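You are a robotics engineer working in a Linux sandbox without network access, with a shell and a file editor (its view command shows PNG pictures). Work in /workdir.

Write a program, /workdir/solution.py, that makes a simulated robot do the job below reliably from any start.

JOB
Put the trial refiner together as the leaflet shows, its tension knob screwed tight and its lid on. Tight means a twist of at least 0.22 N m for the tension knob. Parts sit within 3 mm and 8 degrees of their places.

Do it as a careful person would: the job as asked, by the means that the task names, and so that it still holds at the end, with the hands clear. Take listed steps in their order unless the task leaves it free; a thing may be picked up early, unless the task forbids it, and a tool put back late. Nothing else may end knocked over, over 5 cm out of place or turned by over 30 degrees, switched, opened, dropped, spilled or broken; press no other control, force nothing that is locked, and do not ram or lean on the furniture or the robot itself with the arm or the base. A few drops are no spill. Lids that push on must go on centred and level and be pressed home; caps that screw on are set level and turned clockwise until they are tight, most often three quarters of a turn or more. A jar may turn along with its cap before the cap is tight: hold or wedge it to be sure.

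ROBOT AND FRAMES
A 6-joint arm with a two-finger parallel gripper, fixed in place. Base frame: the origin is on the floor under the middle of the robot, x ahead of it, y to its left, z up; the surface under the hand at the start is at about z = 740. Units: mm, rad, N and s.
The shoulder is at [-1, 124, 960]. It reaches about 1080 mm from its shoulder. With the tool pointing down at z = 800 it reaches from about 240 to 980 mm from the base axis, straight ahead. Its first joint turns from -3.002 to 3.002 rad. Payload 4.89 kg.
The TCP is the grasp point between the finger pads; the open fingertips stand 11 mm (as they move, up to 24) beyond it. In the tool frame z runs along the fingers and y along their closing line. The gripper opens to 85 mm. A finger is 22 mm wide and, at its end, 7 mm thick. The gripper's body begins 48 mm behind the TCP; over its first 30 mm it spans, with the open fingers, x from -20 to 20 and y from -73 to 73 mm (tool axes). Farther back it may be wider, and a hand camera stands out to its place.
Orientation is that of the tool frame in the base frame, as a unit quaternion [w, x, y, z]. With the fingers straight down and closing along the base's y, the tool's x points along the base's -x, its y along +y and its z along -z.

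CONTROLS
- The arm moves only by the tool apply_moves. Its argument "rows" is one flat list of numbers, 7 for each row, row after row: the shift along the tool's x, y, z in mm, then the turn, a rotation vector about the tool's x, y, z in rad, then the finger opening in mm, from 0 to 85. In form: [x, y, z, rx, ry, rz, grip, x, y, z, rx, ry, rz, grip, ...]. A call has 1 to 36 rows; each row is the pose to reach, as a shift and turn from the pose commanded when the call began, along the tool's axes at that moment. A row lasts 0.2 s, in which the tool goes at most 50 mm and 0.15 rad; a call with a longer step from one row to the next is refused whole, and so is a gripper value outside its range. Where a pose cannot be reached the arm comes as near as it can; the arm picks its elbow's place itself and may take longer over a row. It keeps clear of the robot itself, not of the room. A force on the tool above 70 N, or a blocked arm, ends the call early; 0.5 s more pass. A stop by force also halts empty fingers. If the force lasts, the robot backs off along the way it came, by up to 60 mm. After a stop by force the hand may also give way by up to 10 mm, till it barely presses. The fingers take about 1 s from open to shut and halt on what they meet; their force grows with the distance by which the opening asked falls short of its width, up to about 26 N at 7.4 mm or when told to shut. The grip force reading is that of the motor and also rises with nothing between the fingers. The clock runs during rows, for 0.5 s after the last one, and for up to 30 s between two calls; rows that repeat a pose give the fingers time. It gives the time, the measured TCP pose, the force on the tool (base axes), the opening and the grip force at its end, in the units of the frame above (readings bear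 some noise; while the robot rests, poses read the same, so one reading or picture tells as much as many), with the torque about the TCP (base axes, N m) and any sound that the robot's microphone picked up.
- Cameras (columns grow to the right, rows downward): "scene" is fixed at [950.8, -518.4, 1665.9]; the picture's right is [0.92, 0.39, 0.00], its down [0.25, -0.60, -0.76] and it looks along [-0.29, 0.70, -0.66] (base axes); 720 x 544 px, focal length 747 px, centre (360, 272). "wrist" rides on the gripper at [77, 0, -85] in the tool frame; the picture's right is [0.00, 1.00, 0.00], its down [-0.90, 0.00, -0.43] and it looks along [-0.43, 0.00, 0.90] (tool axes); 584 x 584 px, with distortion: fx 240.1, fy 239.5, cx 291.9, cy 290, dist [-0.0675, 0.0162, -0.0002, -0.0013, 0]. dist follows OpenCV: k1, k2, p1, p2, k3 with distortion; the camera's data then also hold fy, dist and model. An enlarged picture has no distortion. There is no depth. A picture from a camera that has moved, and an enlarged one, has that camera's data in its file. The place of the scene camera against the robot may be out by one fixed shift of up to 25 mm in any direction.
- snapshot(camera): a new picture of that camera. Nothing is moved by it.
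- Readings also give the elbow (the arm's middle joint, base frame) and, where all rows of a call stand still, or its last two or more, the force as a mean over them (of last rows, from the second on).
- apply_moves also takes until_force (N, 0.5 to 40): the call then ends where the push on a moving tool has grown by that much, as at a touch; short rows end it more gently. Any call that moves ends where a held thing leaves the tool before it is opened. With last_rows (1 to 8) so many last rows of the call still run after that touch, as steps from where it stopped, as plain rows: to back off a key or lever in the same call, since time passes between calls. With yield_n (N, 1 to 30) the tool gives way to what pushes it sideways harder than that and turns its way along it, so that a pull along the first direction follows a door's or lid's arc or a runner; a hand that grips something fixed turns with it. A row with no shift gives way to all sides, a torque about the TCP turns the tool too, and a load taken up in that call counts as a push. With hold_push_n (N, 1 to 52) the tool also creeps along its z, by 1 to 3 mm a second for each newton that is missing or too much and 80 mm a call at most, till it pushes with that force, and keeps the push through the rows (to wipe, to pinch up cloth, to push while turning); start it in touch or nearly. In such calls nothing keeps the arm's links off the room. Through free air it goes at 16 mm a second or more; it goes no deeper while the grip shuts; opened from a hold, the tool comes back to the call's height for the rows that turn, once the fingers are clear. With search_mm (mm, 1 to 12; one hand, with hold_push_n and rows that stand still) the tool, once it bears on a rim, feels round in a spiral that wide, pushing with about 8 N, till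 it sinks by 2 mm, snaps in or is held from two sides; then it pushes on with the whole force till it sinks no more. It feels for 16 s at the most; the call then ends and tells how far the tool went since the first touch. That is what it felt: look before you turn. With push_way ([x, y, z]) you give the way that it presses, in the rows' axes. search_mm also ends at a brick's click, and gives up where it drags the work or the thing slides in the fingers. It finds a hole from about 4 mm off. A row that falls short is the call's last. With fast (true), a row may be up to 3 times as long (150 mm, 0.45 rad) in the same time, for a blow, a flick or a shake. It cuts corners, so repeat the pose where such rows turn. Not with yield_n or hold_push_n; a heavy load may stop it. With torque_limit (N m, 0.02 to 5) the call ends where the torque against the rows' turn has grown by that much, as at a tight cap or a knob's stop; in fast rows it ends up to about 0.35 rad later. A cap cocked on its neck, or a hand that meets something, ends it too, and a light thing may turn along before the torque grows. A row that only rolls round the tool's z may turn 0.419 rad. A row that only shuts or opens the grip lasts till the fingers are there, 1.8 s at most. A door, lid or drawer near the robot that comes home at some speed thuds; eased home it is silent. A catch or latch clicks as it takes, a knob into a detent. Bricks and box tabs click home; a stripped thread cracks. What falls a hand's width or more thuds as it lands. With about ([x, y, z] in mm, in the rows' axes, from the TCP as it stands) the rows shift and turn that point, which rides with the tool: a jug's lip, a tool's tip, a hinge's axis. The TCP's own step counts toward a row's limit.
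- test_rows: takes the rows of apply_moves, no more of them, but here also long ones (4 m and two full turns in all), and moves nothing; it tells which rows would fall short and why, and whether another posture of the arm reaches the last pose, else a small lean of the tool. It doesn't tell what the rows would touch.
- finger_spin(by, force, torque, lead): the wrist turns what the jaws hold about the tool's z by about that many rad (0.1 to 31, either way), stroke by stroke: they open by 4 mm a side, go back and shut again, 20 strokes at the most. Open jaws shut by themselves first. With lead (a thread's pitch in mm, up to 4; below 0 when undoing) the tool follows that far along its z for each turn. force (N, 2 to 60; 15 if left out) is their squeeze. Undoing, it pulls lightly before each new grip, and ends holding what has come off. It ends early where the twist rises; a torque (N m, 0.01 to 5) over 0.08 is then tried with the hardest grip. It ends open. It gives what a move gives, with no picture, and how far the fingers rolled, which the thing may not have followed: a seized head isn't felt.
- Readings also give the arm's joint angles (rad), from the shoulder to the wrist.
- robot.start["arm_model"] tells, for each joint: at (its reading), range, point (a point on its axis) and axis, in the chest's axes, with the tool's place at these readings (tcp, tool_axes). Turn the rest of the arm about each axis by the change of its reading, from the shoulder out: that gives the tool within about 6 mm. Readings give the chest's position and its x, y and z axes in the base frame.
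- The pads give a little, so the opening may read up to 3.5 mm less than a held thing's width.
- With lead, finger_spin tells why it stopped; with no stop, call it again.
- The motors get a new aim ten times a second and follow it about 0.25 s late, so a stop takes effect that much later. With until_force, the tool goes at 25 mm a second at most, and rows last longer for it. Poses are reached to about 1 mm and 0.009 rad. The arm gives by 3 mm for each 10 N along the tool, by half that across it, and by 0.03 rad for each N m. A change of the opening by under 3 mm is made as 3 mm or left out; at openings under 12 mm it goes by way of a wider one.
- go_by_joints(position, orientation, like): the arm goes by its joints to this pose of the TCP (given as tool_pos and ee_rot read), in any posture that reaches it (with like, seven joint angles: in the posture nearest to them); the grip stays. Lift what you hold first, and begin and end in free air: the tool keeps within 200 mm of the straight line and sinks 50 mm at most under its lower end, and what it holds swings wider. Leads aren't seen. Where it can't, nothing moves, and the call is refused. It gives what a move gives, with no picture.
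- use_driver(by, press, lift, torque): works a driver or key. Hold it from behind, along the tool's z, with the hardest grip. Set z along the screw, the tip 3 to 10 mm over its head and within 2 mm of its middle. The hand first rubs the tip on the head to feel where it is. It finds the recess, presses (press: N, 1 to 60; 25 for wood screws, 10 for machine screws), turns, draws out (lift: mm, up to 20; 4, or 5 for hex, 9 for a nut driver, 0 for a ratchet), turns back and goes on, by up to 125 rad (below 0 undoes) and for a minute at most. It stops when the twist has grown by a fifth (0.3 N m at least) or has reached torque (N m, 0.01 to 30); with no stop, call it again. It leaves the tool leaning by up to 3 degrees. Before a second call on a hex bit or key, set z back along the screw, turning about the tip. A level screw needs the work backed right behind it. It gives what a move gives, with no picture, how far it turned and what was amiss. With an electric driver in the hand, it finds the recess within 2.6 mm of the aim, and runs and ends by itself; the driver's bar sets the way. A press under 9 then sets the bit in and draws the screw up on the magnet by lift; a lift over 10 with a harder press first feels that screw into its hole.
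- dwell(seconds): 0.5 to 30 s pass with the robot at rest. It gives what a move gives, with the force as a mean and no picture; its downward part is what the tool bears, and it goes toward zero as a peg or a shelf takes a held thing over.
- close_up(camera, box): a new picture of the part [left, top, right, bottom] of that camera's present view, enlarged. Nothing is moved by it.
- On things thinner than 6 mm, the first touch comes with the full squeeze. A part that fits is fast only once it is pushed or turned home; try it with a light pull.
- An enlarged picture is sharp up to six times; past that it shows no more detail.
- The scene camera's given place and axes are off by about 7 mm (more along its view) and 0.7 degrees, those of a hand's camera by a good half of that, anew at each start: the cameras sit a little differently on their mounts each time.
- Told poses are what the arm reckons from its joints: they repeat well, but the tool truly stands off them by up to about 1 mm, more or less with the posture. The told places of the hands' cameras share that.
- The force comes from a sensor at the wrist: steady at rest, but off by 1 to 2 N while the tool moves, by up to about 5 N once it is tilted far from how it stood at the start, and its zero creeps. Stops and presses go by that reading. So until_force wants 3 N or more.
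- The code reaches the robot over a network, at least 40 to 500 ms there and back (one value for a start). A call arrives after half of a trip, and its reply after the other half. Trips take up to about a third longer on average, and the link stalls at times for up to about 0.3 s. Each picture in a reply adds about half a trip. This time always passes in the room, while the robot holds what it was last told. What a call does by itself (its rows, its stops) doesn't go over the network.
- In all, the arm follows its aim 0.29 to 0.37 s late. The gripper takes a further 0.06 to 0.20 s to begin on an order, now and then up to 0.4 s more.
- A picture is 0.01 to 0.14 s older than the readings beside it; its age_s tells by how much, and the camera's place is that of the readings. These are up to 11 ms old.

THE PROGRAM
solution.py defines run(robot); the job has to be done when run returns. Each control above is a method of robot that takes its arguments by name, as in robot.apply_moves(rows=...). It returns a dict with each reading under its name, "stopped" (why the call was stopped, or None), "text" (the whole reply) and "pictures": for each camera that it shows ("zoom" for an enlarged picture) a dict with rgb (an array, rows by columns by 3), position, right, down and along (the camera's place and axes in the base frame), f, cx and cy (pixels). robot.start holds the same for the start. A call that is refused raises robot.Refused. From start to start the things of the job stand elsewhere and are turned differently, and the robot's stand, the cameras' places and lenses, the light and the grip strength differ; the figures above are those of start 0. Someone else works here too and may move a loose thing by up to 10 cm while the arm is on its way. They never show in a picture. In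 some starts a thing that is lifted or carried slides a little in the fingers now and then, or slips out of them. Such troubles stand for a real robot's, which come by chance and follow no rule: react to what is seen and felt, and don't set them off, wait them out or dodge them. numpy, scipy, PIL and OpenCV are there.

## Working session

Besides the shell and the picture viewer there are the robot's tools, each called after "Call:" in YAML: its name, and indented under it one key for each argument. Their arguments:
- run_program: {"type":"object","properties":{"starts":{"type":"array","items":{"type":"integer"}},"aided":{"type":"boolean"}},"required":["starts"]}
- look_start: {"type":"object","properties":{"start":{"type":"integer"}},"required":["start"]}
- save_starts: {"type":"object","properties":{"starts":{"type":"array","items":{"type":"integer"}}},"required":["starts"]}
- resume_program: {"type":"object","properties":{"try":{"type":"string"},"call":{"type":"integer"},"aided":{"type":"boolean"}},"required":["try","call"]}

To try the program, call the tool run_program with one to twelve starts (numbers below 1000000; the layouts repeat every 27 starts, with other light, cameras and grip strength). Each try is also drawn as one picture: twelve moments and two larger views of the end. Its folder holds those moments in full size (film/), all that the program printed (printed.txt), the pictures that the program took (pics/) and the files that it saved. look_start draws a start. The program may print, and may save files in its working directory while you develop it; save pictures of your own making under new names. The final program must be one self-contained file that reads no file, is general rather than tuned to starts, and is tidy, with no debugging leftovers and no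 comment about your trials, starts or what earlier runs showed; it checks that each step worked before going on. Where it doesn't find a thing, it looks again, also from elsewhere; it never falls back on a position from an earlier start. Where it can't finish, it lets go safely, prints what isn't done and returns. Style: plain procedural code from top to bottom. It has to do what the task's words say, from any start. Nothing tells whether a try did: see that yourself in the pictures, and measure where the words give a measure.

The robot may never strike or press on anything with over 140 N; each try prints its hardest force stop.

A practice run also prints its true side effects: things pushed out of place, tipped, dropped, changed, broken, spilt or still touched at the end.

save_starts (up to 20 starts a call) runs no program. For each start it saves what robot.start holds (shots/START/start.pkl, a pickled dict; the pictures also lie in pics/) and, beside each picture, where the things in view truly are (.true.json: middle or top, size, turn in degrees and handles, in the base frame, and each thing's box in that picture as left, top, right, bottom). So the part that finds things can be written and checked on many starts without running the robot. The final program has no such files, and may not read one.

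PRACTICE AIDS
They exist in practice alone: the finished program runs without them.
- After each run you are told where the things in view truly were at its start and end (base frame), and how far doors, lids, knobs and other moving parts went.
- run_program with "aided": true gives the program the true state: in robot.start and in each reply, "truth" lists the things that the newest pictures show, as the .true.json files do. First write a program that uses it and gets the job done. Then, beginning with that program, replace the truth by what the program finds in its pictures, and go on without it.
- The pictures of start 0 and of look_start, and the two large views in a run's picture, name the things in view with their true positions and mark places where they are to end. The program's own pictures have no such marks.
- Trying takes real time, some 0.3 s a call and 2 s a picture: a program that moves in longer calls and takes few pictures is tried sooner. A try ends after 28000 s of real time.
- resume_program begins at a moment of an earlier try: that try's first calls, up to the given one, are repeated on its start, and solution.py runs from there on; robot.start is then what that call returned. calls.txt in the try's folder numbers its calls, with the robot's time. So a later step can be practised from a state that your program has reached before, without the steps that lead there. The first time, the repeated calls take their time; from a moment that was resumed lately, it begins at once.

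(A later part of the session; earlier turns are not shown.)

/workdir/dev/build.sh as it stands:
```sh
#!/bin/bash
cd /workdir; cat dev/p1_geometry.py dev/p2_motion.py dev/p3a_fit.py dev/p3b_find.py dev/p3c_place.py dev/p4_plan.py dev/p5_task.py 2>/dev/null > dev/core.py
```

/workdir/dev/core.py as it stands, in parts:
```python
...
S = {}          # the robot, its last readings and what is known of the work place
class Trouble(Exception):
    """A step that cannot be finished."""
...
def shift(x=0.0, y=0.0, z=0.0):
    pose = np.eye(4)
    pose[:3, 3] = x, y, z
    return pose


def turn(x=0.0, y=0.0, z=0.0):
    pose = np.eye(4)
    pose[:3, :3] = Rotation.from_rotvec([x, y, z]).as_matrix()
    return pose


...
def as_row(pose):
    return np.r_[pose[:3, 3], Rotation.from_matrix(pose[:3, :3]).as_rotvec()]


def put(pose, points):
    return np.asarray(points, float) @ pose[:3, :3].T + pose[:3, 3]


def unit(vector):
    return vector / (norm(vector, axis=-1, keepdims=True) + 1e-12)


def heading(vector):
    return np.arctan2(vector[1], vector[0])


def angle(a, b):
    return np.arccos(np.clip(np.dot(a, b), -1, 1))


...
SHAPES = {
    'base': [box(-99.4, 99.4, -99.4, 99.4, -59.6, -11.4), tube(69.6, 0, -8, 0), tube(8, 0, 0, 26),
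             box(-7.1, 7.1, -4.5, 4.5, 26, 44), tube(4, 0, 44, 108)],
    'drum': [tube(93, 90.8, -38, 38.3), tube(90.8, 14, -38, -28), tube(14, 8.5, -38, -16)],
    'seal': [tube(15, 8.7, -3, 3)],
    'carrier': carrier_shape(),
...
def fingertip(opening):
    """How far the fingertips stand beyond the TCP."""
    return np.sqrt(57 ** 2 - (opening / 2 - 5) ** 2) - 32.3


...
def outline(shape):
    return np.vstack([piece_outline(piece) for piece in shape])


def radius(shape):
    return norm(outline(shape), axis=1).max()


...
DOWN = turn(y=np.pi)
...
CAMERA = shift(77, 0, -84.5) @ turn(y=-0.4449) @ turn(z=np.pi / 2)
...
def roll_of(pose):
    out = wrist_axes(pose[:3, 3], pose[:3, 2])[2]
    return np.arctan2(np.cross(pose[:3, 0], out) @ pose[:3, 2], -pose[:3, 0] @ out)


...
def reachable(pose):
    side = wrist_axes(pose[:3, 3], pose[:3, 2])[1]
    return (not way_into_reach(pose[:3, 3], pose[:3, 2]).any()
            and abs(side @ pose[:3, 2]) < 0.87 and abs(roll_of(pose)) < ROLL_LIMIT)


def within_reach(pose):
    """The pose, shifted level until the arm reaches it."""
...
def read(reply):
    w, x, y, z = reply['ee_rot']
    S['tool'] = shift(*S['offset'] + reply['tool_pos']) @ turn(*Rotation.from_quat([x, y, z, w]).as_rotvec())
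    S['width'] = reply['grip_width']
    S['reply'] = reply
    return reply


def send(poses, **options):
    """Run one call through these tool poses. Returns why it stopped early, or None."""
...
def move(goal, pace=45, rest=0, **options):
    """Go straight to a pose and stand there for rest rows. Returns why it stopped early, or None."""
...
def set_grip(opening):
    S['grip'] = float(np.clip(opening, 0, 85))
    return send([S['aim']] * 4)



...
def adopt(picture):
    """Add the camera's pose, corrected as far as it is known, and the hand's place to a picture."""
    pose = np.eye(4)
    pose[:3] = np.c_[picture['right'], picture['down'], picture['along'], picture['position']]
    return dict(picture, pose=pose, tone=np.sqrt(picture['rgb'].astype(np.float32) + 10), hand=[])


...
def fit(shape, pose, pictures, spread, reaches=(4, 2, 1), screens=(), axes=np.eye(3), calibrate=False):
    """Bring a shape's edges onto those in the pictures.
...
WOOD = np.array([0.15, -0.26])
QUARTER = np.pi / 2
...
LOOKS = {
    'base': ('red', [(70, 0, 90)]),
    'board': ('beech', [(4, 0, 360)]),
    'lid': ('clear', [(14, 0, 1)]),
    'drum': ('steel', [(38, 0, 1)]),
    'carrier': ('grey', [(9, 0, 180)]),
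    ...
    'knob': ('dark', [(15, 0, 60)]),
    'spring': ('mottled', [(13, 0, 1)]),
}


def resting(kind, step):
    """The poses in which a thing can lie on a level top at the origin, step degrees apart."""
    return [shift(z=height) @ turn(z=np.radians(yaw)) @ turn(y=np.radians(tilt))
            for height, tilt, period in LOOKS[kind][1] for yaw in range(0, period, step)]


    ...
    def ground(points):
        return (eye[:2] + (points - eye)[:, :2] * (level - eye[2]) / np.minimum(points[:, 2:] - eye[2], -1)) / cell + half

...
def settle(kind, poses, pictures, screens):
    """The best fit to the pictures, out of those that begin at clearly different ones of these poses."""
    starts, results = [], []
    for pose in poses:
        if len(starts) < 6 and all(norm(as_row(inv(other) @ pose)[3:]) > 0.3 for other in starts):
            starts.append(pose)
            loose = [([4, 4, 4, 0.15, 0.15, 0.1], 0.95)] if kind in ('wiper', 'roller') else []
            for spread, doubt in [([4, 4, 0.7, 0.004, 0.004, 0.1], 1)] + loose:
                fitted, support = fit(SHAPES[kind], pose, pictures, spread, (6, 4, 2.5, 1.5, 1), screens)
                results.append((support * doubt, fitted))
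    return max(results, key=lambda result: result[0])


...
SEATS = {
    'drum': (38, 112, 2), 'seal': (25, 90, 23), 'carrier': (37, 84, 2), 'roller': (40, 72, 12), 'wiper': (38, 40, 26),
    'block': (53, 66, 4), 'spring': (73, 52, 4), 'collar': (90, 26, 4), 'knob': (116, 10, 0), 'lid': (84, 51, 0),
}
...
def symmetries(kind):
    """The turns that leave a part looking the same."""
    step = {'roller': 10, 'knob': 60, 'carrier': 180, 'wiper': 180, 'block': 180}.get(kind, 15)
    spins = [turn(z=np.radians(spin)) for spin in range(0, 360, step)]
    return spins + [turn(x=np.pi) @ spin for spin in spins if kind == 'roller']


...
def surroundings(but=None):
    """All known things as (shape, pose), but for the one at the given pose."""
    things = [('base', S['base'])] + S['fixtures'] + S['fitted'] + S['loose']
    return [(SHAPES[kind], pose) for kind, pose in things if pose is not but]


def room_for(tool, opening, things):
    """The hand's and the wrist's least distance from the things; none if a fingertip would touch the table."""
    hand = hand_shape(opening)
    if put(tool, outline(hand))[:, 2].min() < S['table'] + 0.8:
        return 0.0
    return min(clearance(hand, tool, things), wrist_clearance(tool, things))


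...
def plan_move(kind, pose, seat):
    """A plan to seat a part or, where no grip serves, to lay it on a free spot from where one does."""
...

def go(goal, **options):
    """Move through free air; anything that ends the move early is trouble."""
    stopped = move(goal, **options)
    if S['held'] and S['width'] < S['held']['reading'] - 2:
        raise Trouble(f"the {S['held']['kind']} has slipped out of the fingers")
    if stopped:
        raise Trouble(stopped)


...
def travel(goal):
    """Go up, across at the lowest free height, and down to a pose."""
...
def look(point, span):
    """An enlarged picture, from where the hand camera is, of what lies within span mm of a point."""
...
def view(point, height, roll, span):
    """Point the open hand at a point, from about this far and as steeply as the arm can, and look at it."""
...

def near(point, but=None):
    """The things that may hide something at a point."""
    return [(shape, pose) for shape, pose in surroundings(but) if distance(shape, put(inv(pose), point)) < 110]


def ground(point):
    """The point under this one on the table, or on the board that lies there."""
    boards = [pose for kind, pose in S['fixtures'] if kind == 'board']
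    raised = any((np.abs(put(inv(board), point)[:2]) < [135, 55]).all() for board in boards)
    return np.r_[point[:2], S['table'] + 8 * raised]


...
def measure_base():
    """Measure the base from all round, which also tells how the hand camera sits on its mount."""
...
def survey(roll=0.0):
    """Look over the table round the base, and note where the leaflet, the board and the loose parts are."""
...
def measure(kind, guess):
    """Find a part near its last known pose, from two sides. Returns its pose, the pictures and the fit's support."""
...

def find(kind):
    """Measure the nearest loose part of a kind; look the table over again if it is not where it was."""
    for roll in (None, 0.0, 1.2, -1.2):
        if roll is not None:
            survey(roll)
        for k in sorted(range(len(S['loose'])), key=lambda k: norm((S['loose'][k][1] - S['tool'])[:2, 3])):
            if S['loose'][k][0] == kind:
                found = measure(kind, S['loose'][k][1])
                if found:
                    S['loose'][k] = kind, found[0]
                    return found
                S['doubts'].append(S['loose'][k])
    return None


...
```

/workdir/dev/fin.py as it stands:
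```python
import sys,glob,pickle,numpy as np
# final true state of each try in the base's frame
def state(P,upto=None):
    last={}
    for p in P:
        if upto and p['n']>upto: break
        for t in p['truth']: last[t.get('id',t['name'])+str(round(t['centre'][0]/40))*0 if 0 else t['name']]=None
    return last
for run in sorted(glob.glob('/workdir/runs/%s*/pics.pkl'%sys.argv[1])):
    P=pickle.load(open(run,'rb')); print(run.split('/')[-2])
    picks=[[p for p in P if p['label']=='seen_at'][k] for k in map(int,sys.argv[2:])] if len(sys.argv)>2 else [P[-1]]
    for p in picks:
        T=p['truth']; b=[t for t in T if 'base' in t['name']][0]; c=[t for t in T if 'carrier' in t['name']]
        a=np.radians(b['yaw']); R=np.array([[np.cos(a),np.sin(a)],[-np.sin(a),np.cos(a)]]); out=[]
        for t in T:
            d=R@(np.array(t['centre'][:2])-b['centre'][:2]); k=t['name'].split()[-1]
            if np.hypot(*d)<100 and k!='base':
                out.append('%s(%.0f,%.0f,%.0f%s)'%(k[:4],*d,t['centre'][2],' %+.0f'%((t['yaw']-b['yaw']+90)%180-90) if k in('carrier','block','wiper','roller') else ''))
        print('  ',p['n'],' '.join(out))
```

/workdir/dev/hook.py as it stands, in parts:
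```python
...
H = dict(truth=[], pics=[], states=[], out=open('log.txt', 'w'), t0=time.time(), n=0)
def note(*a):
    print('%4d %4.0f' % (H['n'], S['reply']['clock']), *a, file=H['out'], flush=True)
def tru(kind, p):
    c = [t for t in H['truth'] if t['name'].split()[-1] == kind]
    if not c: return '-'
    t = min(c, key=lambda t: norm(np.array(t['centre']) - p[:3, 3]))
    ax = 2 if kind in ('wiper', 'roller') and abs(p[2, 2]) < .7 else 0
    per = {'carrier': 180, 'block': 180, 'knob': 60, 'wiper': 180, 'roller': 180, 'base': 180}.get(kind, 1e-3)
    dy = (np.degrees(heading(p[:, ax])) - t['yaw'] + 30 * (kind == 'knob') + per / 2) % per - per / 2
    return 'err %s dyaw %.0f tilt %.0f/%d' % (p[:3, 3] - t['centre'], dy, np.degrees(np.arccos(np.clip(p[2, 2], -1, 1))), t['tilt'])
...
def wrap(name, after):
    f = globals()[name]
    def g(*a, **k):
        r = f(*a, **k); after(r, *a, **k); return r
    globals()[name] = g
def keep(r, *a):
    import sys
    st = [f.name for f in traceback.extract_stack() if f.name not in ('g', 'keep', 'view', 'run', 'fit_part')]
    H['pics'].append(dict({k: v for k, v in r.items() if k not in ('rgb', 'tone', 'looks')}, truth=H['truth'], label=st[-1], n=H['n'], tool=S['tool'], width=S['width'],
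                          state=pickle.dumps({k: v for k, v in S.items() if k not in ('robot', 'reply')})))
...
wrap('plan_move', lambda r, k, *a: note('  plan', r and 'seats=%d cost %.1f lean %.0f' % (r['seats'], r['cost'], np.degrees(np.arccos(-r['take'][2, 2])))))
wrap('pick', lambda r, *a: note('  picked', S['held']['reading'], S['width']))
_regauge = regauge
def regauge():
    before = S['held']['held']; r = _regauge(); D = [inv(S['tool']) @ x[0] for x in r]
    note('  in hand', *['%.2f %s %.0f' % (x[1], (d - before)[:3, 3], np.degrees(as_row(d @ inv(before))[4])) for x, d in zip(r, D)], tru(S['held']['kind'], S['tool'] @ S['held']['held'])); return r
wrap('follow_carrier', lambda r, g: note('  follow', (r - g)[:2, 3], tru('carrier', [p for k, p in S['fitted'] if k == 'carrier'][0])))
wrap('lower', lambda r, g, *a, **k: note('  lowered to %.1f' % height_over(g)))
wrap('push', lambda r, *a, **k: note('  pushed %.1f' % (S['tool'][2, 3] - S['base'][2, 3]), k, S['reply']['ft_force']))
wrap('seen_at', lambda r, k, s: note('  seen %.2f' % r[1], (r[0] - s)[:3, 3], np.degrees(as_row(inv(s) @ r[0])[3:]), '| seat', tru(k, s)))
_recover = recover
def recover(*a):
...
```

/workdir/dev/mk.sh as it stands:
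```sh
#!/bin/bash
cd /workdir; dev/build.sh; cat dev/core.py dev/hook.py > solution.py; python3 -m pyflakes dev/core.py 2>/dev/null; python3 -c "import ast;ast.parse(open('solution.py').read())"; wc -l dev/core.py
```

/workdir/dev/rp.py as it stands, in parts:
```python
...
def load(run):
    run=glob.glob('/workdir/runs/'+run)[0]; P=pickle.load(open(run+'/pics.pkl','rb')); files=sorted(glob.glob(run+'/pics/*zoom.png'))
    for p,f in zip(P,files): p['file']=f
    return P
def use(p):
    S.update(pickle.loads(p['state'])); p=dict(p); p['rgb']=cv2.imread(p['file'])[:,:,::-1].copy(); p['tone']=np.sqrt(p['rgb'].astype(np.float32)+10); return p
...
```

```bash
cd /workdir
cp dev/p5_task.py dev/p5_old.py && python3 - <<'E'
import re
p='/workdir/dev/p5_task.py'; s=open(p).read()
head=s[:s.index("def find(kind):")]
head=head.replace('''def go(goal, **options):
    """Move through free air; anything that ends the move early is trouble."""
    stopped = move(goal, **options)
    if S['held'] and S['width'] < S['held']['reading'] - 2:
        raise Trouble(f"the {S['held']['kind']} has slipped out of the fingers")
    if stopped:
        raise Trouble(stopped)
''','''def has_slipped():
    return S['held'] is not None and S['width'] < min(S['held']['reading'], S['held']['width']) - 2


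def go(goal, **options):
    """Move through free air; anything that ends the move early is trouble."""
    stopped = move(goal, **options)
    if has_slipped():
        raise Trouble('it has slipped out of the fingers')
    if stopped:
        raise Trouble(stopped)
''')
head=head.replace('''def near(point, but=None):''','''def close_views(kind, pose):
    size = radius(SHAPES[kind])
    return [view(pose[:3, 3], 130 if size > 60 else 100, roll, size + 25) for roll in (-1.0, 1.0)]


def near(point, but=None):''')
tail='''def measure_on_refiner(kind, guess):
    """Like measure, for a part that should be at a pose on the refiner, or stand higher than that."""
    pictures, screens = close_views(kind, guess), near(guess[:3, 3], guess)
    pose, support = max((fit(SHAPES[kind], shift(z=up) @ guess @ turn(z=yaw), pictures, [2, 2, 3, 0.05, 0.05, 0.04], (3, 2, 1), screens)
                         for up in (0, 6, 12, 18) for yaw in ((0, 0.35, 0.7) if kind == 'knob' else (0,))),
                        key=lambda result: result[1])
    return (pose, pictures, support) if support > 0.4 else None


def is_over_refiner(pose):
    return (np.abs((inv(S['base']) @ pose)[:2, 3]) < 100).all()


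def find(kind):
    """Measure the nearest loose part of a kind; look the table over again if it is not where it was."""
    for roll in (None, 0.0, 1.2, -1.2):
        if roll is not None:
            survey(roll)
        for k in sorted(range(len(S['loose'])), key=lambda k: norm((S['loose'][k][1] - S['tool'])[:2, 3])):
            other, guess = S['loose'][k]
            if other == kind:
                found = measure_on_refiner(kind, guess) if is_over_refiner(guess) else measure(kind, guess)
                if found:
                    S['loose'][k] = kind, found[0]
                    return found
                S['doubts'].append((kind, guess))
    return None


# ---------------------------------------------------------------- handling a part

def grasp(job, pose, pictures, support):
    """Take hold of a part as planned, after a last look whether it is still there."""
    kind, shape = job['kind'], SHAPES[job['kind']]
    set_grip(job['opening'])
    travel(job['take'] @ shift(z=-40))
    last, screens = look(pose[:3, 3], radius(shape) + 20), near(pose[:3, 3], pose)
    seen, still = fit(shape, pose, [last], [3, 3, 0.3, 0.004, 0.004, 0.05], (3, 2, 1), screens)
    aside = norm(np.cross((seen - pose)[:3, 3], unit((pose - last['pose'])[:3, 3])))
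    if still < 0.5 * support or aside > 2.5:
        raise Trouble('it is not where it was measured')
    better = fit(shape, pose, pictures + [last], [1, 1, 0.5, 0.01, 0.01, 0.02], (1.5, 1), screens)[0]
    take = better @ inv(pose) @ job['take']
    S['failed'].append(take)
    if move(take, pace=5, rest=1, until_force=5) and norm((S['tool'] - take)[:3, 3]) > 2.5:
        raise Trouble('the fingers met something on the way to it')
    set_grip(job['width'] - 5 if kind == 'seal' else 0)
    if not -3.5 < S['width'] - job['width'] < 2.5:
        raise Trouble(f"it is not in the fingers, which read {S['width']} mm")
    S['failed'].pop()
    S['loose'] = [thing for thing in S['loose'] if thing[1] is not pose]
    held = shift(*put(inv(S['tool']), take[:3, 3]) * [1, 0, 1]) @ job['held']
    S['held'] = dict(kind=kind, width=job['width'], held=held, reading=S['width'], home=pose)
    if kind in ('drum', 'carrier'):
        S['spots'].append(ground(pose[:3, 3]))


def regauge():
    """Look whether the held part has slid or turned in the fingers, and note where it is if so."""
    kind, held = S['held']['kind'], S['held']['held']
    pictures = [look((S['tool'] @ held)[:3, 3], radius(SHAPES[kind]) + 15)]
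    tool, axes = S['tool'], S['tool'][:3, :3]
    firm, support = fit(SHAPES[kind], tool @ held, pictures, [0.7, 0.5, 0.7, 0.01, 0.02, 0.01], (1.5, 1, 0.7), axes=axes)
    if kind == 'drum':
        held, spread, tips = inv(tool) @ firm, [3, 3, 5, 0.05, 0.05, 0.02], [turn(x=tip) for tip in (0, 0.07, -0.07)]
    else:
        spread, tips = [2, 0.3, 5, 0.02, 0.2, 0.02], [turn(y=tip) for tip in (0, 0.25, -0.25)]
    slid, better = max((fit(SHAPES[kind], shift(z=-down) @ tool @ tip @ held, pictures, spread, (8, 5, 3, 2, 1, 0.7), axes=axes)
                        for down in (0, 6) for tip in tips), key=lambda result: result[1])
    S['held']['held'] = inv(tool) @ slid if better > support + 0.2 else held


def follow_carrier(pictures):
    """Measure the carrier anew, which has some play on the spindle. Returns the move that it has made."""
    k = [kind for kind, _ in S['fitted']].index('carrier')
    carrier = S['fitted'][k][1]
    screens = near(carrier[:3, 3], carrier)
    if S['held']:
        screens.append((SHAPES[S['held']['kind']], S['tool'] @ S['held']['held']))
    seen, support = max((fit(SHAPES['carrier'], carrier @ turn(z=yaw), pictures, [0.4, 0.4, 0.3, 0.02, 0.01, 0.05],
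                             (3, 2, 1, 0.7), screens, carrier[:3, :3]) for yaw in (0, 0.05, -0.05)), key=lambda result: result[1])
    if support > 0.4:
        S['fitted'][k] = 'carrier', shift(*seen[:2, 3], carrier[2, 3]) @ turn(z=heading(seen[:, 0]))
    return S['fitted'][k][1] @ inv(carrier)


def height_over(goal):
    return (S['tool'] @ S['held']['held'] - goal)[2, 3]


def push(force, rows=8, **options):
    """Press straight down."""
    return send([S['aim']] * rows, hold_push_n=force, push_way=[float(v) for v in -S['aim'][2, :3]], **options)


def lower(goal, entry, drop, seating=False):
    """Bring the held part over a goal and feel it down, to where it is home or may be let go."""
    kind = S['held']['kind']
    enough = drop + 5
    for _ in range(3):
        travel(shift(z=entry + 14) @ goal @ inv(S['held']['held']))
        regauge()
        if seating and kind in ('roller', 'wiper', 'block'):
            goal = follow_carrier([look(goal[:3, 3], 85)]) @ goal
        tool, things = goal @ inv(S['held']['held']), surroundings()
        lowest = next((h for h in range(0, drop, 2) if room_for(shift(z=h) @ tool, S['held']['width'] + 6, things) > 1.2), drop)
        go(shift(z=entry + 5) @ tool, pace=5, rest=1)
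        move(shift(z=lowest if lowest > 4 else -2) @ tool, pace=2.5, until_force=4)
        for _ in range(3 if seating and kind not in ('roller', 'wiper') else 0):
            if height_over(goal) > enough and not has_slipped():
                push(6, search_mm=3)
        if has_slipped():
            raise Trouble('it has slipped out of the fingers')
        if height_over(goal) < enough:
            return
        go(shift(z=entry + 14 - height_over(goal)) @ S['aim'], pace=8)
    raise Trouble('it does not go down into its place')


def let_go(lift):
    opening = max(16, S['held']['width'] + 6)
    S['held'] = None
    set_grip(opening)
    go(within_reach(shift(z=lift) @ S['aim']), pace=10)


def recover():
    """Get the hand empty and clear, putting back what it holds. Returns whether a part was left on the refiner."""
    held = S['held']
    if held and not has_slipped():
        try:
            lower(held['home'], 10, 1)
        except Trouble:
            if not has_slipped():
                move(shift(z=S['table'] - S['aim'][2, 3]) @ S['aim'], pace=8, until_force=4)
    left = held and S['tool'] @ held['held']
    S['held'] = None
    set_grip(S['width'] + 10)
    move(within_reach(S['aim'] @ shift(z=-50)), pace=10)
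    if held and not is_over_refiner(left):
        S['loose'].append((held['kind'], shift(*ground(left[:3, 3]))))
    return bool(held) and is_over_refiner(left)


# ---------------------------------------------------------------- putting the refiner together

ORDER = ['drum', 'seal', 'carrier', 'roller', 'roller', 'wiper', 'wiper', 'block', 'spring', 'collar', 'knob', 'lid']
TIGHT = 0.33        # N m: the 0.22 asked for, with a margin for what rubs under the knob
THREAD = 1.25       # mm for each turn of the knob


def fitted(kind):
    return [pose for other, pose in S['fitted'] if other == kind]


def seat_of(kind):
    """Where the next part of a kind belongs."""
    frame = S['base']
    if kind in ('roller', 'wiper', 'block'):
        frame = fitted('carrier')[0] @ shift(z=-SEATS['carrier'][0])
    side = -1 if fitted(kind) else 1
    return (frame @ shift(45 * side * (kind == 'roller'), 59.3 * side * (kind == 'wiper'), SEATS[kind][0])
            @ turn(y=QUARTER * (kind == 'roller')))


def handiest(tools):
    """Of these tool poses and their half turns, the one that needs the least roll of the wrist."""
    tools = [tool @ half for tool in tools for half in (np.eye(4), turn(z=np.pi))]
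    return min(tools, key=lambda tool: abs(roll_of(tool)) - 10 * reachable(tool))


def press(kind):
    """Press a part down into its seat, with a finger on each side of its middle."""
    seat = seat_of(kind)
    top = put(seat, outline(SHAPES[kind]))[:, 2].max()
    tool = handiest([shift(*seat[:2, 3], top + fingertip(13)) @ turn(z=heading(seat[:, 1]) - QUARTER) @ DOWN])
    above = shift(z=S['base'][2, 3] + 122 - top) @ tool
    set_grip(13)
    travel(above)
    move(shift(z=-1) @ tool, pace=5, until_force=5)
    for force in (18, 35) if kind == 'carrier' else (10,):
        push(force, 10)
        if (S['tool'] - tool)[2, 3] < 1.5:
            break
    go(above, pace=12)


def spin(turns):
    """Turn the knob stroke by stroke. Returns why that stopped early, or None."""
    reply = read(S['robot'].finger_spin(by=2 * np.pi * turns, force=15, torque=0.28, lead=float(np.sign(turns) * THREAD)))
    S['aim'], S['grip'] = S['tool'], float(S['width'])
    return reply['stopped']


def twist_home():
    """Turn the knob on in small steps with the hardest grip. Returns the twist that it then bears at rest."""
    go(S['aim'] @ turn(z=-np.pi / 3 * np.ceil(max(0, roll_of(S['aim'])) * 3 / np.pi)), rest=3)
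    idle, twist = S['reply']['torque'][2], 0.0
    set_grip(0)
    for _ in range(36):
        send([S['aim'] @ turn(z=0.05)] * 2)
        twist = S['reply']['torque'][2] - idle
        if twist > TIGHT:
            break
    set_grip(48)
    return twist


def tighten():
    """Screw down the knob that the fingers hold on the spindle; one that jammed high is turned back first."""
    S['held'] = None
    if S['twist'] > TIGHT:
        spin(-1.5)
        set_grip(0)
    S['twist'] = 0.0
    push(8)
    for _ in range(6):
        if spin(2):
            S['twist'] = twist_home()
        if S['twist'] > TIGHT:
            break
    go(shift(z=40) @ S['aim'], pace=10)


def square_carrier():
    """The knob drags the carrier round within its play; push it back by a rail until it is square with the base."""
    square = S['base'] @ shift(z=SEATS['carrier'][0])
    for further in (0.3, 0.9, 1.5, None):
        follow_carrier(close_views('carrier', square))
        askew = heading((inv(square) @ fitted('carrier')[0])[:, 0])
        if abs(askew) < 0.015 or further is None:
            return
        tool = handiest([square @ same @ shift(47 * np.sign(askew), 46, 4 + fingertip(0)) @ DOWN for same in symmetries('carrier')])
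        outward = square[:3, 1] * np.sign(square[:3, 1] @ (tool - square)[:3, 3])
        beside = shift(*outward * (58 * abs(askew) + 2.5)) @ tool
        set_grip(0)
        travel(shift(z=50) @ beside)
        if not move(beside, pace=4, rest=1, until_force=4):
            move(shift(*-outward * further) @ tool, pace=1, rest=2, until_force=15)
            go(beside, pace=3)
        go(shift(z=50) @ beside, pace=10)


def bring(kind, pose, pictures, support):
    """Take a part to its seat or, if no grip serves for that, to a better spot. Returns whether it went to its seat."""
    job = plan_move(kind, pose, seat_of(kind))
    if not job:
        raise Trouble('there is no way to take it')
    grasp(job, pose, pictures, support)
    if kind != 'knob' or norm((pose - S['base'])[:2, 3]) > 4:
        go(within_reach(shift(z=25) @ S['aim']), pace=5)
        if not job['seats']:
            lower(job['goal'], 10, 1)
            let_go(30)
            S['loose'].append((kind, job['goal']))
            return False
        lower(job['goal'], *SEATS[kind][1:], seating=True)
    if kind == 'knob':
        tighten()
        return True
    if kind == 'lid':
        push(15)
    let_go(SEATS[kind][1])
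    if kind == 'carrier':
        press(kind)
    return True


def is_seated(kind):
    """Look whether a part sits in its seat, pressing it down if it stands high; note it as fitted or as loose."""
    seat = shift(z=-8 * (kind == 'knob')) @ seat_of(kind)
    for pressed in (kind in ('drum', 'seal', 'knob', 'lid'), True):
        found = measure_on_refiner(kind, seat)
        if not found:
            return False
        pose = found[0]
        centred = norm((pose - seat)[:2, 3]) < 4
        down = (pose - seat)[2, 3] < (8 if kind == 'seal' else 4.5) and angle(pose[:3, 2], seat[:3, 2]) < 0.14
        if centred and down and (kind != 'knob' or S['twist'] > TIGHT):
            S['fitted'].append((kind, seat))
            return True
        if pressed or not centred:
            break
        press(kind)
    S['loose'].append((kind, pose))
    return False


def fit_part(kind):
    """Get a part into its seat, in several goes if need be."""
    for _ in range(10):
        try:
            found = find(kind)
            if not found:
                break
            if bring(kind, *found) and is_seated(kind):
                return
        except (Trouble, S['robot'].Refused) as trouble:
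            print(f'The {kind}: {trouble}.')
            S['disturbed'].add(kind)
            if recover() and is_seated(kind):
                return
    raise Trouble(f'the {kind} could not be fitted' if found else f'the {kind} was not found')


def run(robot):
    S.update(robot=robot, grip=85.0, held=None, table=740.0, wood=WOOD, mount=np.eye(4), base=shift(z=-1000), twist=0.0,
             fixtures=[], fitted=[], loose=[], spots=[], doubts=[], failed=[], disturbed=set())
    S['aim'] = adopt(robot.start['pictures']['wrist'])['pose'] @ inv(CAMERA)
    S['offset'] = S['aim'][:3, 3] - robot.start['tool_pos']
    read(robot.start)
    try:
        measure_base()
        survey()
        for kind in ORDER:
            fit_part(kind)
            if kind == 'knob':
                square_carrier()
        print(f"The refiner is put together; its knob bore a twist of {S['twist']:.2f} N m.")
    except (Trouble, robot.Refused) as trouble:
        print(f"Not done: {', '.join(ORDER[len(S['fitted']):])}; {trouble}.")
        recover()
'''
tail=tail.replace('''    for _ in range(10):
        try:
            found = find(kind)
            if not found:
                break
''','''    for _ in range(10):
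        try:
            found = find(kind)
            if not found:
                raise Missing(f'the {kind} was not found')
''') if False else tail
tail=tail.replace('''    raise Trouble(f'the {kind} could not be fitted' if found else f'the {kind} was not found')''','''    raise Trouble(f'the {kind} could not be found or fitted')''')
tail=tail.replace("left = held and S['tool'] @ held['held']","left = S['tool'] @ held['held'] if held else None")
open(p,'w').write(head+tail)

p='/workdir/dev/p3b_find.py'; s=open(p).read()
s=s.replace('''    'spring': ('mottled', [(13, 0, 1)]),
}
''','''    'spring': ('mottled', [(13, 0, 1)]),
}

# Further ways in which a part may lie once it has been disturbed.
TOPPLED = {'spring': [(9, 90, 180)], 'block': [], 'knob': [(13.7, 67, 360), (16.5, 90, 360), (15, 180, 60)]}
'''.replace("'block': [], ",""))
s=s.replace('''    return [shift(z=height) @ turn(z=np.radians(yaw)) @ turn(y=np.radians(tilt))
            for height, tilt, period in LOOKS[kind][1] for yaw in range(0, period, step)]''','''    ways = LOOKS[kind][1] + (TOPPLED.get(kind, []) if kind in S['disturbed'] else [])
    return [shift(z=height) @ turn(z=np.radians(yaw)) @ turn(y=np.radians(tilt))
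            for height, tilt, period in ways for yaw in range(0, period, step)]''')
s=s.replace("if kind in ('wiper', 'roller') else []\n            for spread","if abs(pose[2, 2]) < 0.97 else []\n            for spread")
open(p,'w').write(s)
p='/workdir/dev/p4_plan.py'; s=open(p).read()
s=s.replace("for spin in spins if kind == 'roller']","for spin in spins if kind in ('roller', 'spring')]")
open(p,'w').write(s)
E
dev/build.sh; python3 -m pyflakes dev/core.py; cat > dev/t14.py <<'E'
# presence test: support of the part when present, and of the next part when absent
from rp import *
import core
ORD=core.ORDER
for run in sorted(glob.glob('/workdir/runs/023*')):
    P=[p for p in load(run.split('/')[-1]) if p['label']=='seen_at']; out=[]
    for i in range(0,len(P)-1,2):
        pics=[use(P[i]),use(P[i+1])]; S['disturbed']=set(); n=len(S['fitted']); kind=ORD[n]
        core.close_views=lambda k,g:pics
        res=[]
        for k in ORD[n:n+2]:
            seat=shift(z=-8*(k=='knob'))@seat_of(k); screens=near(seat[:3,3])
            pose,sup=max((fit(SHAPES[k],shift(z=up)@seat@turn(z=yaw),pics,[2,2,3,.05,.05,.04],(3,2,1),screens) for up in (0,6,12,18) for yaw in ((0,.35,.7) if k=='knob' else (0,))),key=lambda r:r[1])
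            res.append('%.2f(%.0f,%.0f)'%(sup,norm((pose-seat)[:2,3]),(pose-seat)[2,3])); S['fitted'].append((k,seat))
        out.append('%s %s|%s'%(kind[:3],res[0],res[1] if len(res)>1 else ''))
    print(run[-3:],' '.join(out))
E
cd dev && time python3 t14.py
```

```text
107 dru 0.72(0,0)|0.43(0,5) sea 0.99(0,3)|0.32(1,18) car 0.85(1,0)|0.47(2,9) rol 0.66(3,2)|0.47(1,7) rol 0.80(3,1)|0.73(1,-1) wip 0.75(1,0)|0.08(0,-0) wip 0.77(1,-0)|0.47(0,-2) blo 0.90(1,1)|0.26(1,11) spr 0.84(0,2)|0.52(1,17) col 0.96(1,2)|0.42(1,-2)
t82 dru 0.71(0,0)|0.45(0,1) sea 0.99(1,4)|0.36(0,20) car 0.84(1,1)|0.39(1,5) rol 0.82(0,2)|0.23(1,11) rol 0.81(0,1)|0.41(0,12) wip 0.69(2,1)|0.00(0,0) wip 0.80(1,-0)|0.52(1,-2) blo 0.86(1,1)|0.34(2,17) spr 0.85(0,2)|0.50(2,14) col 0.96(0,1)|0.43(0,16) kno 0.88(0,1)|0.43(0,6) lid 0.68(1,0)|
t84 dru 0.60(1,0)|0.39(1,-0) sea 1.00(0,4)|0.32(0,18) car 0.81(1,1)|0.56(2,-3) rol 0.66(3,1)|0.48(1,6) rol 0.65(1,3)|0.77(2,6) wip 0.73(1,1)|0.00(0,0) wip 0.76(2,1)|0.59(2,20) blo 0.76(1,1)|0.27(0,18) spr 0.90(0,1)|0.51(1,13) col 0.95(0,2)|0.38(1,-3) kno 0.78(0,1)|0.30(1,16) lid 0.56(1,1)|
t86 dru 0.67(0,0)|0.42(1,-2) sea 1.00(0,1)|0.36(0,18) car 0.88(0,0)|0.50(3,12) rol 0.77(0,1)|0.52(2,11) rol 0.76(2,1)|0.96(3,4) wip 0.78(1,-1)|0.00(0,0) wip 0.77(2,0)|0.53(2,12) blo 0.88(0,0)|0.30(0,16) spr 0.88(1,2)|0.45(1,5) col 0.98(0,1)|0.41(1,17) kno 0.89(0,-0)|0.30(0,17) lid 0.61(0,0)|
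t88 dru 0.76(0,-0)|0.42(1,4) sea 0.99(1,4)|0.38(0,17) car 0.85(1,0)|0.47(2,-0) rol 0.90(1,1)|0.46(2,12) rol 0.87(1,0)|0.91(3,5) wip 0.80(1,0)|0.19(0,-0) wip 0.75(1,0)|0.53(2,20) blo 0.88(2,1)|0.29(1,17) spr 0.94(1,1)|0.52(1,17) col 0.93(0,1)|0.45(1,20) kno 0.91(0,1)|0.42(1,16) lid 0.78(0,0)|
t93 dru 0.64(1,0)|0.38(1,6) sea 0.98(0,4)|0.36(1,17) car 0.80(1,1)|0.50(2,13) rol 0.74(2,1)|0.41(2,12) rol 0.72(0,1)|0.92(2,5) wip 0.75(1,0)|0.00(0,0) wip 0.70(2,1)|0.69(0,-1) blo 0.88(1,1)|0.32(1,13) spr 0.89(0,1)|0.57(1,18) col 0.98(1,2)|0.43(1,13) kno 0.88(0,1)|0.33(1,18) lid 0.70(0,0)|
python3.13: No module named pyflakes

real	1m52.166s
user	1m48.527s
sys	0m0.370s
```

```bash
cd /workdir && python3 - <<'E'
p='/workdir/dev/p5_task.py'; s=open(p).read()
s=s.replace('''def measure_on_refiner(kind, guess):
    """Like measure, for a part that should be at a pose on the refiner, or stand higher than that."""''','''def measure_on_refiner(kind, guess, least=0.5):
    """Like measure, for a part that should be at a pose on the refiner or higher; least is the support needed."""''')
s=s.replace('''                        key=lambda result: result[1])
    return (pose, pictures, support) if support > 0.4 else None''','''                        key=lambda result: result[1] - 0.01 * abs((result[0] - guess)[2, 3]))
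    return (pose, pictures, support) if support > least else None''')
s=s.replace("def is_seated(kind):","def is_seated(kind, least):").replace("found = measure_on_refiner(kind, seat)\n","found = measure_on_refiner(kind, seat, least)\n")
s=s.replace("if bring(kind, *found) and is_seated(kind):","if bring(kind, *found) and is_seated(kind, 0.35):").replace("if recover() and is_seated(kind):","if recover() and is_seated(kind, 0.6):")
open(p,'w').write(s)
p='/workdir/dev/hook.py'; s=open(p).read()
s=s.replace("wrap('pick',","wrap('grasp',")
a=s.index("_regauge = regauge"); b=s.index("wrap('lower'")
s=s[:a]+'''_regauge = regauge
def regauge():
    before = S['held']['held']; _regauge(); d = S['held']['held']
    note('  in hand', (d - before)[:3, 3], np.degrees(as_row(d @ inv(before))[3:]), tru(S['held']['kind'], S['tool'] @ d))
wrap('follow_carrier', lambda r, g: note('  follow %.1f' % np.degrees(heading((inv(S['base']) @ fitted('carrier')[0])[:, 0])), tru('carrier', fitted('carrier')[0]), *['%s %d' % (t['name'][-7:], t['yaw']) for t in H['truth'] if len(S['fitted']) > 10 and t['name'][-4:] in ('knob', 'rier', 'base')]))
wrap('twist_home', lambda r: note('  twist %.2f' % r))
wrap('is_seated', lambda r, k, l: r or note('NOT SEATED', k))
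wrap('press', lambda r, k: note('  pressed', k))
'''+s[b:]
s=s.replace("wrap('seen_at', lambda r, k, s: note('  seen %.2f' % r[1], (r[0] - s)[:3, 3], np.degrees(as_row(inv(s) @ r[0])[3:]), '| seat', tru(k, s)))",
 "wrap('measure_on_refiner', lambda r, k, s, *a: note('  seen', k, *(['%.2f' % r[2], (r[0] - s)[:3, 3], np.degrees(as_row(inv(s) @ r[0])[3:])] if r else ['NONE']), '| seat', tru(k, s)))")
s=s.replace("if f.name not in ('g', 'keep', 'view', 'run', 'fit_part')]","if f.name not in ('g', 'keep', 'view', 'run', 'fit_part', 'close_views')]")
open(p,'w').write(s)
E
cat > dev/mkres.py <<'E'
# mkres.py RUN N 'code': solution.py that restores the state of the last picture up to call N and runs code
import sys,pickle,base64,subprocess
run,n,code=sys.argv[1],int(sys.argv[2]),sys.argv[3]
subprocess.run('/workdir/dev/build.sh')
p=[p for p in pickle.load(open('/workdir/runs/%s/pics.pkl'%run,'rb')) if p['n']<=n][-1]; print(p['n'],p['label'])
body='\n'.join('    '+l for l in code.split('\n'))
open('/workdir/solution.py','w').write(open('/workdir/dev/core.py').read()+'''
import pickle, base64
def run(robot):
    S.update(twist=0.0, disturbed=set()); S.update(pickle.loads(base64.b64decode(%r)), robot=robot); H['n'] = %d
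    robot.start['pictures']['wrist'] = dict(f=240.1, cx=291.9, cy=290., dist=[-0.0675]) | robot.start['pictures'].get('wrist', {})
    read(robot.start)
%s
'''%(base64.b64encode(p['state']),n,body)+open('/workdir/dev/hook.py').read())
E
python3 dev/mkres.py 023_start107 312 "S['fitted'].append(('collar', seat_of('collar')))
fit_part('knob'); square_carrier()
S['fitted'].pop(); S['twist'] = 0.0
pose, pics, sup = measure_on_refiner('knob', shift(z=-8) @ seat_of('knob')); S['loose'].append(('knob', pose))
grasp(plan_move('knob', pose, seat_of('knob')), pose, pics, sup); S['held'] = None; set_grip(48); twist_home(); go(shift(z=40) @ S['aim']); is_seated('knob', .35); S['loose'].pop(); S['fitted'].append(('knob', pose)); square_carrier()
fit_part('lid')"
```

```text
312 seen_at
```

Call:
resume_program:
  try: "023_start107"
  call: 312
  aided: true

```text
start 107: the program ran to its end; ended at 1189 s after 170 calls; force stops 0; side effects: none; picture: runs/027_start107/film.png
truly, at the start (base frame, mm): trial refiner base middle [484.0, 343.0, 829.0], turned -48.0 degrees; refiner drum middle [238.0, 417.0, 778.0], turned -50.0 degrees; spindle seal middle [259.0, 644.0, 743.0], turned -17.0 degrees; stone carrier middle [564.0, 89.0, 749.0], turned -31.0 degrees; granite roller middle [658.0, 390.0, 770.0], turned 148.0 degrees; drum wiper middle [704.0, -62.0, 750.0], turned 154.0 degrees; granite roller middle [894.0, 295.0, 770.0], turned 128.0 degrees; drum wiper middle [747.0, 34.0, 746.0], turned 119.0 degrees; pressure block middle [848.0, -8.0, 747.0], turned -55.0 degrees; tension spring middle [307.0, 676.0, 753.0], turned -138.0 degrees; spring collar middle [694.0, -51.0, 744.0], turned -94.0 degrees; drum lid middle [397.0, 573.0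, 754.0], turned -43.0 degrees; tension knob middle [53.0, 560.0, 755.0], turned 122.0 degrees
truly, at the end (base frame, mm): trial refiner base middle [484.0, 343.0, 829.0], turned -48.0 degrees; refiner drum middle [483.0, 343.0, 848.0], turned -69.0 degrees; spindle seal middle [484.0, 343.0, 835.0], turned -43.0 degrees; stone carrier middle [483.0, 344.0, 847.0], turned -50.0 degrees; granite roller middle [454.0, 379.0, 850.0], turned 129.0 degrees; drum wiper middle [528.0, 382.0, 848.0], turned -50.0 degrees; granite roller middle [512.0, 310.0, 850.0], turned 129.0 degrees; drum wiper middle [439.0, 307.0, 848.0], turned 130.0 degrees; pressure block middle [484.0, 344.0, 863.0], turned -50.0 degrees; tension spring middle [483.0, 344.0, 883.0], turned -163.0 degrees; spring collar middle [483.0, 344.0, 899.0], turned -52.0 degrees; drum lid middle [484.0, 343.0, 894.0], turned -61.0 degrees; tension knob middle [484.0, 343.0, 918.0], turned 64.0 degrees; leaflet middle [723.0, 621.0, 873.0], turned -48.0 degrees; draining board middle [742.0, 191.0, 752.0], turned -45.0 degrees
```

```bash
cd /workdir && sed 's/  */ /g' runs/027*/log.txt | cut -c1-190; python3 dev/fin.py 027
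```

```text
 316 670 knob measured 0.92 err [ 0.2 -1.4 -0.5] dyaw 1 tilt 0/0 moved 0
 316 670 plan seats=1 cost 0.0 lean 0
 321 682 picked 32.0 32.0
 325 690 in hand [0. 0. 0.] [0. 0. 0.] err [ 0.7 -0.7 -0.8] dyaw -1 tilt 0/0
 327 692 stop apply_moves stopped in row 7: guard [483.2, 343.4, 952.0] [-0.3, -0.4, -0.8] 32.0
 327 694 lowered to 0.4
 328 696 pushed 142.5 {} [-2.2, -1.2, 8.2]
 332 860 stop finger_spin the twist at the wrist rose to the torque asked for [483.1, 343.3, 946.7] [-0.7, -1.2, -0.6] 48.0
 339 884 twist 0.35
 345 894 seen knob 0.94 [-0. -0.2 1.3] [ 1.3 1.2 25. ] | seat err [-0.3 -0.4 -0.5] dyaw -27 tilt 0/0
 349 904 follow -4.3 err [ 0.9 -1. -0.5] dyaw -0 tilt 0/0 er base -48 carrier -52 on knob 69
 363 934 follow -3.0 err [ 1. -0.6 -0.5] dyaw -0 tilt 0/0 er base -48 carrier -51 on knob 70
 377 964 follow -2.3 err [ 0.9 -0.8 -0.5] dyaw -0 tilt 0/0 er base -48 carrier -50 on knob 71
 391 994 follow -2.0 err [ 0.8 -0.8 -0.5] dyaw -0 tilt 0/0 er base -48 carrier -50 on knob 71
 395 1005 seen knob 0.91 [ 0.2 -0.1 0.7] [ 1.1 1.2 26. ] | seat err [-0.3 -0.4 -0.5] dyaw -29 tilt 0/0
 395 1005 plan seats=1 cost 0.2 lean 2
 400 1016 picked 32.4 32.4
 407 1028 twist 0.41
 413 1037 seen knob 0.95 [-0.1 -0. 1.3] [ 0.8 1.5 20.3] | seat err [-0.3 -0.4 -0.5] dyaw -20 tilt 0/0
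 413 1037 NOT SEATED knob
 417 1047 follow -4.0 err [ 1.1 -0.6 -0.5] dyaw -0 tilt 0/0 er base -48 carrier -52 on knob 62
 431 1077 follow -2.9 err [ 0.9 -0.7 -0.5] dyaw -0 tilt 0/0 er base -48 carrier -51 on knob 63
 445 1107 follow -2.2 err [-0.1 -0.7 -0.5] dyaw -0 tilt 0/0 er base -48 carrier -50 on knob 64
 459 1138 follow -1.7 err [ 0.1 -0.6 -0.5] dyaw 0 tilt 0/0 er base -48 carrier -50 on knob 64
 463 1148 lid measured 0.43 err [ 0.5 -1.4 0. ] dyaw 0 tilt 0/0 moved 1
 463 1148 plan seats=1 cost 0.0 lean 0
 468 1159 picked 54.0 54.0
 472 1166 in hand [0. 0. 0.] [0. 0. 0.] err [-0.1 -0.8 -0.1] dyaw -0 tilt 0/0
 474 1168 stop apply_moves stopped in row 24: guard [483.2, 343.4, 914.0] [-0.8, -0.8, 0.5] 54.0
 474 1174 lowered to 0.4
 475 1176 pushed 104.5 {} [-3.1, -1.8, 13.4]
 482 1189 seen lid 0.66 [0.2 0.2 0.4] [ 0.3 0. -0. ] | seat err [-0.3 -0.4 -0.5] dyaw 0 tilt 0/0
 482 1189 end; real 2096 s, cpu 34 s
027_start107
   482 drum(-1,-1,848) seal(0,0,835) carr(-1,-0,847 -2) roll(-47,2,850 -3) wipe(0,59,848 -2) roll(43,-1,850 -3) wipe(-3,-58,848 -2) bloc(-1,1,863 -2) spri(-1,-0,883) coll(-1,-0,899) lid(0,0,894) knob(0,0,918)
```

```bash
cd /workdir && python3 - <<'E'
p='/workdir/dev/p5_task.py'; s=open(p).read()
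a=s.index("    for further in (0.3, 0.9, 1.5, None):"); b=s.index("        outward = ")
s=s[:a]+'''    side, further = 0, 2.5
    for _ in range(4):
        follow_carrier(close_views('carrier', square))
        askew = heading((inv(square) @ fitted('carrier')[0])[:, 0])
        if abs(askew) < 0.015:
            return
        side, further = np.sign(askew), np.clip(further + 58 * askew * side, 0, 5)
        tool = handiest([square @ same @ shift(47 * side, 46, 4 + fingertip(0)) @ DOWN for same in symmetries('carrier')])
'''+s[b:]
s=s.replace("        go(shift(z=50) @ beside, pace=10)\n","        go(shift(z=50) @ beside, pace=10)\n    print('The carrier may stand a little askew.')\n")
s=s.replace("move(shift(*-outward * further) @ tool, pace=1, rest=2, until_force=15)","move(shift(*-outward * further) @ tool, pace=1.5, rest=2, until_force=15)")
open(p,'w').write(s)
E
dev/mk.sh
```

```text
1275 dev/core.py
```

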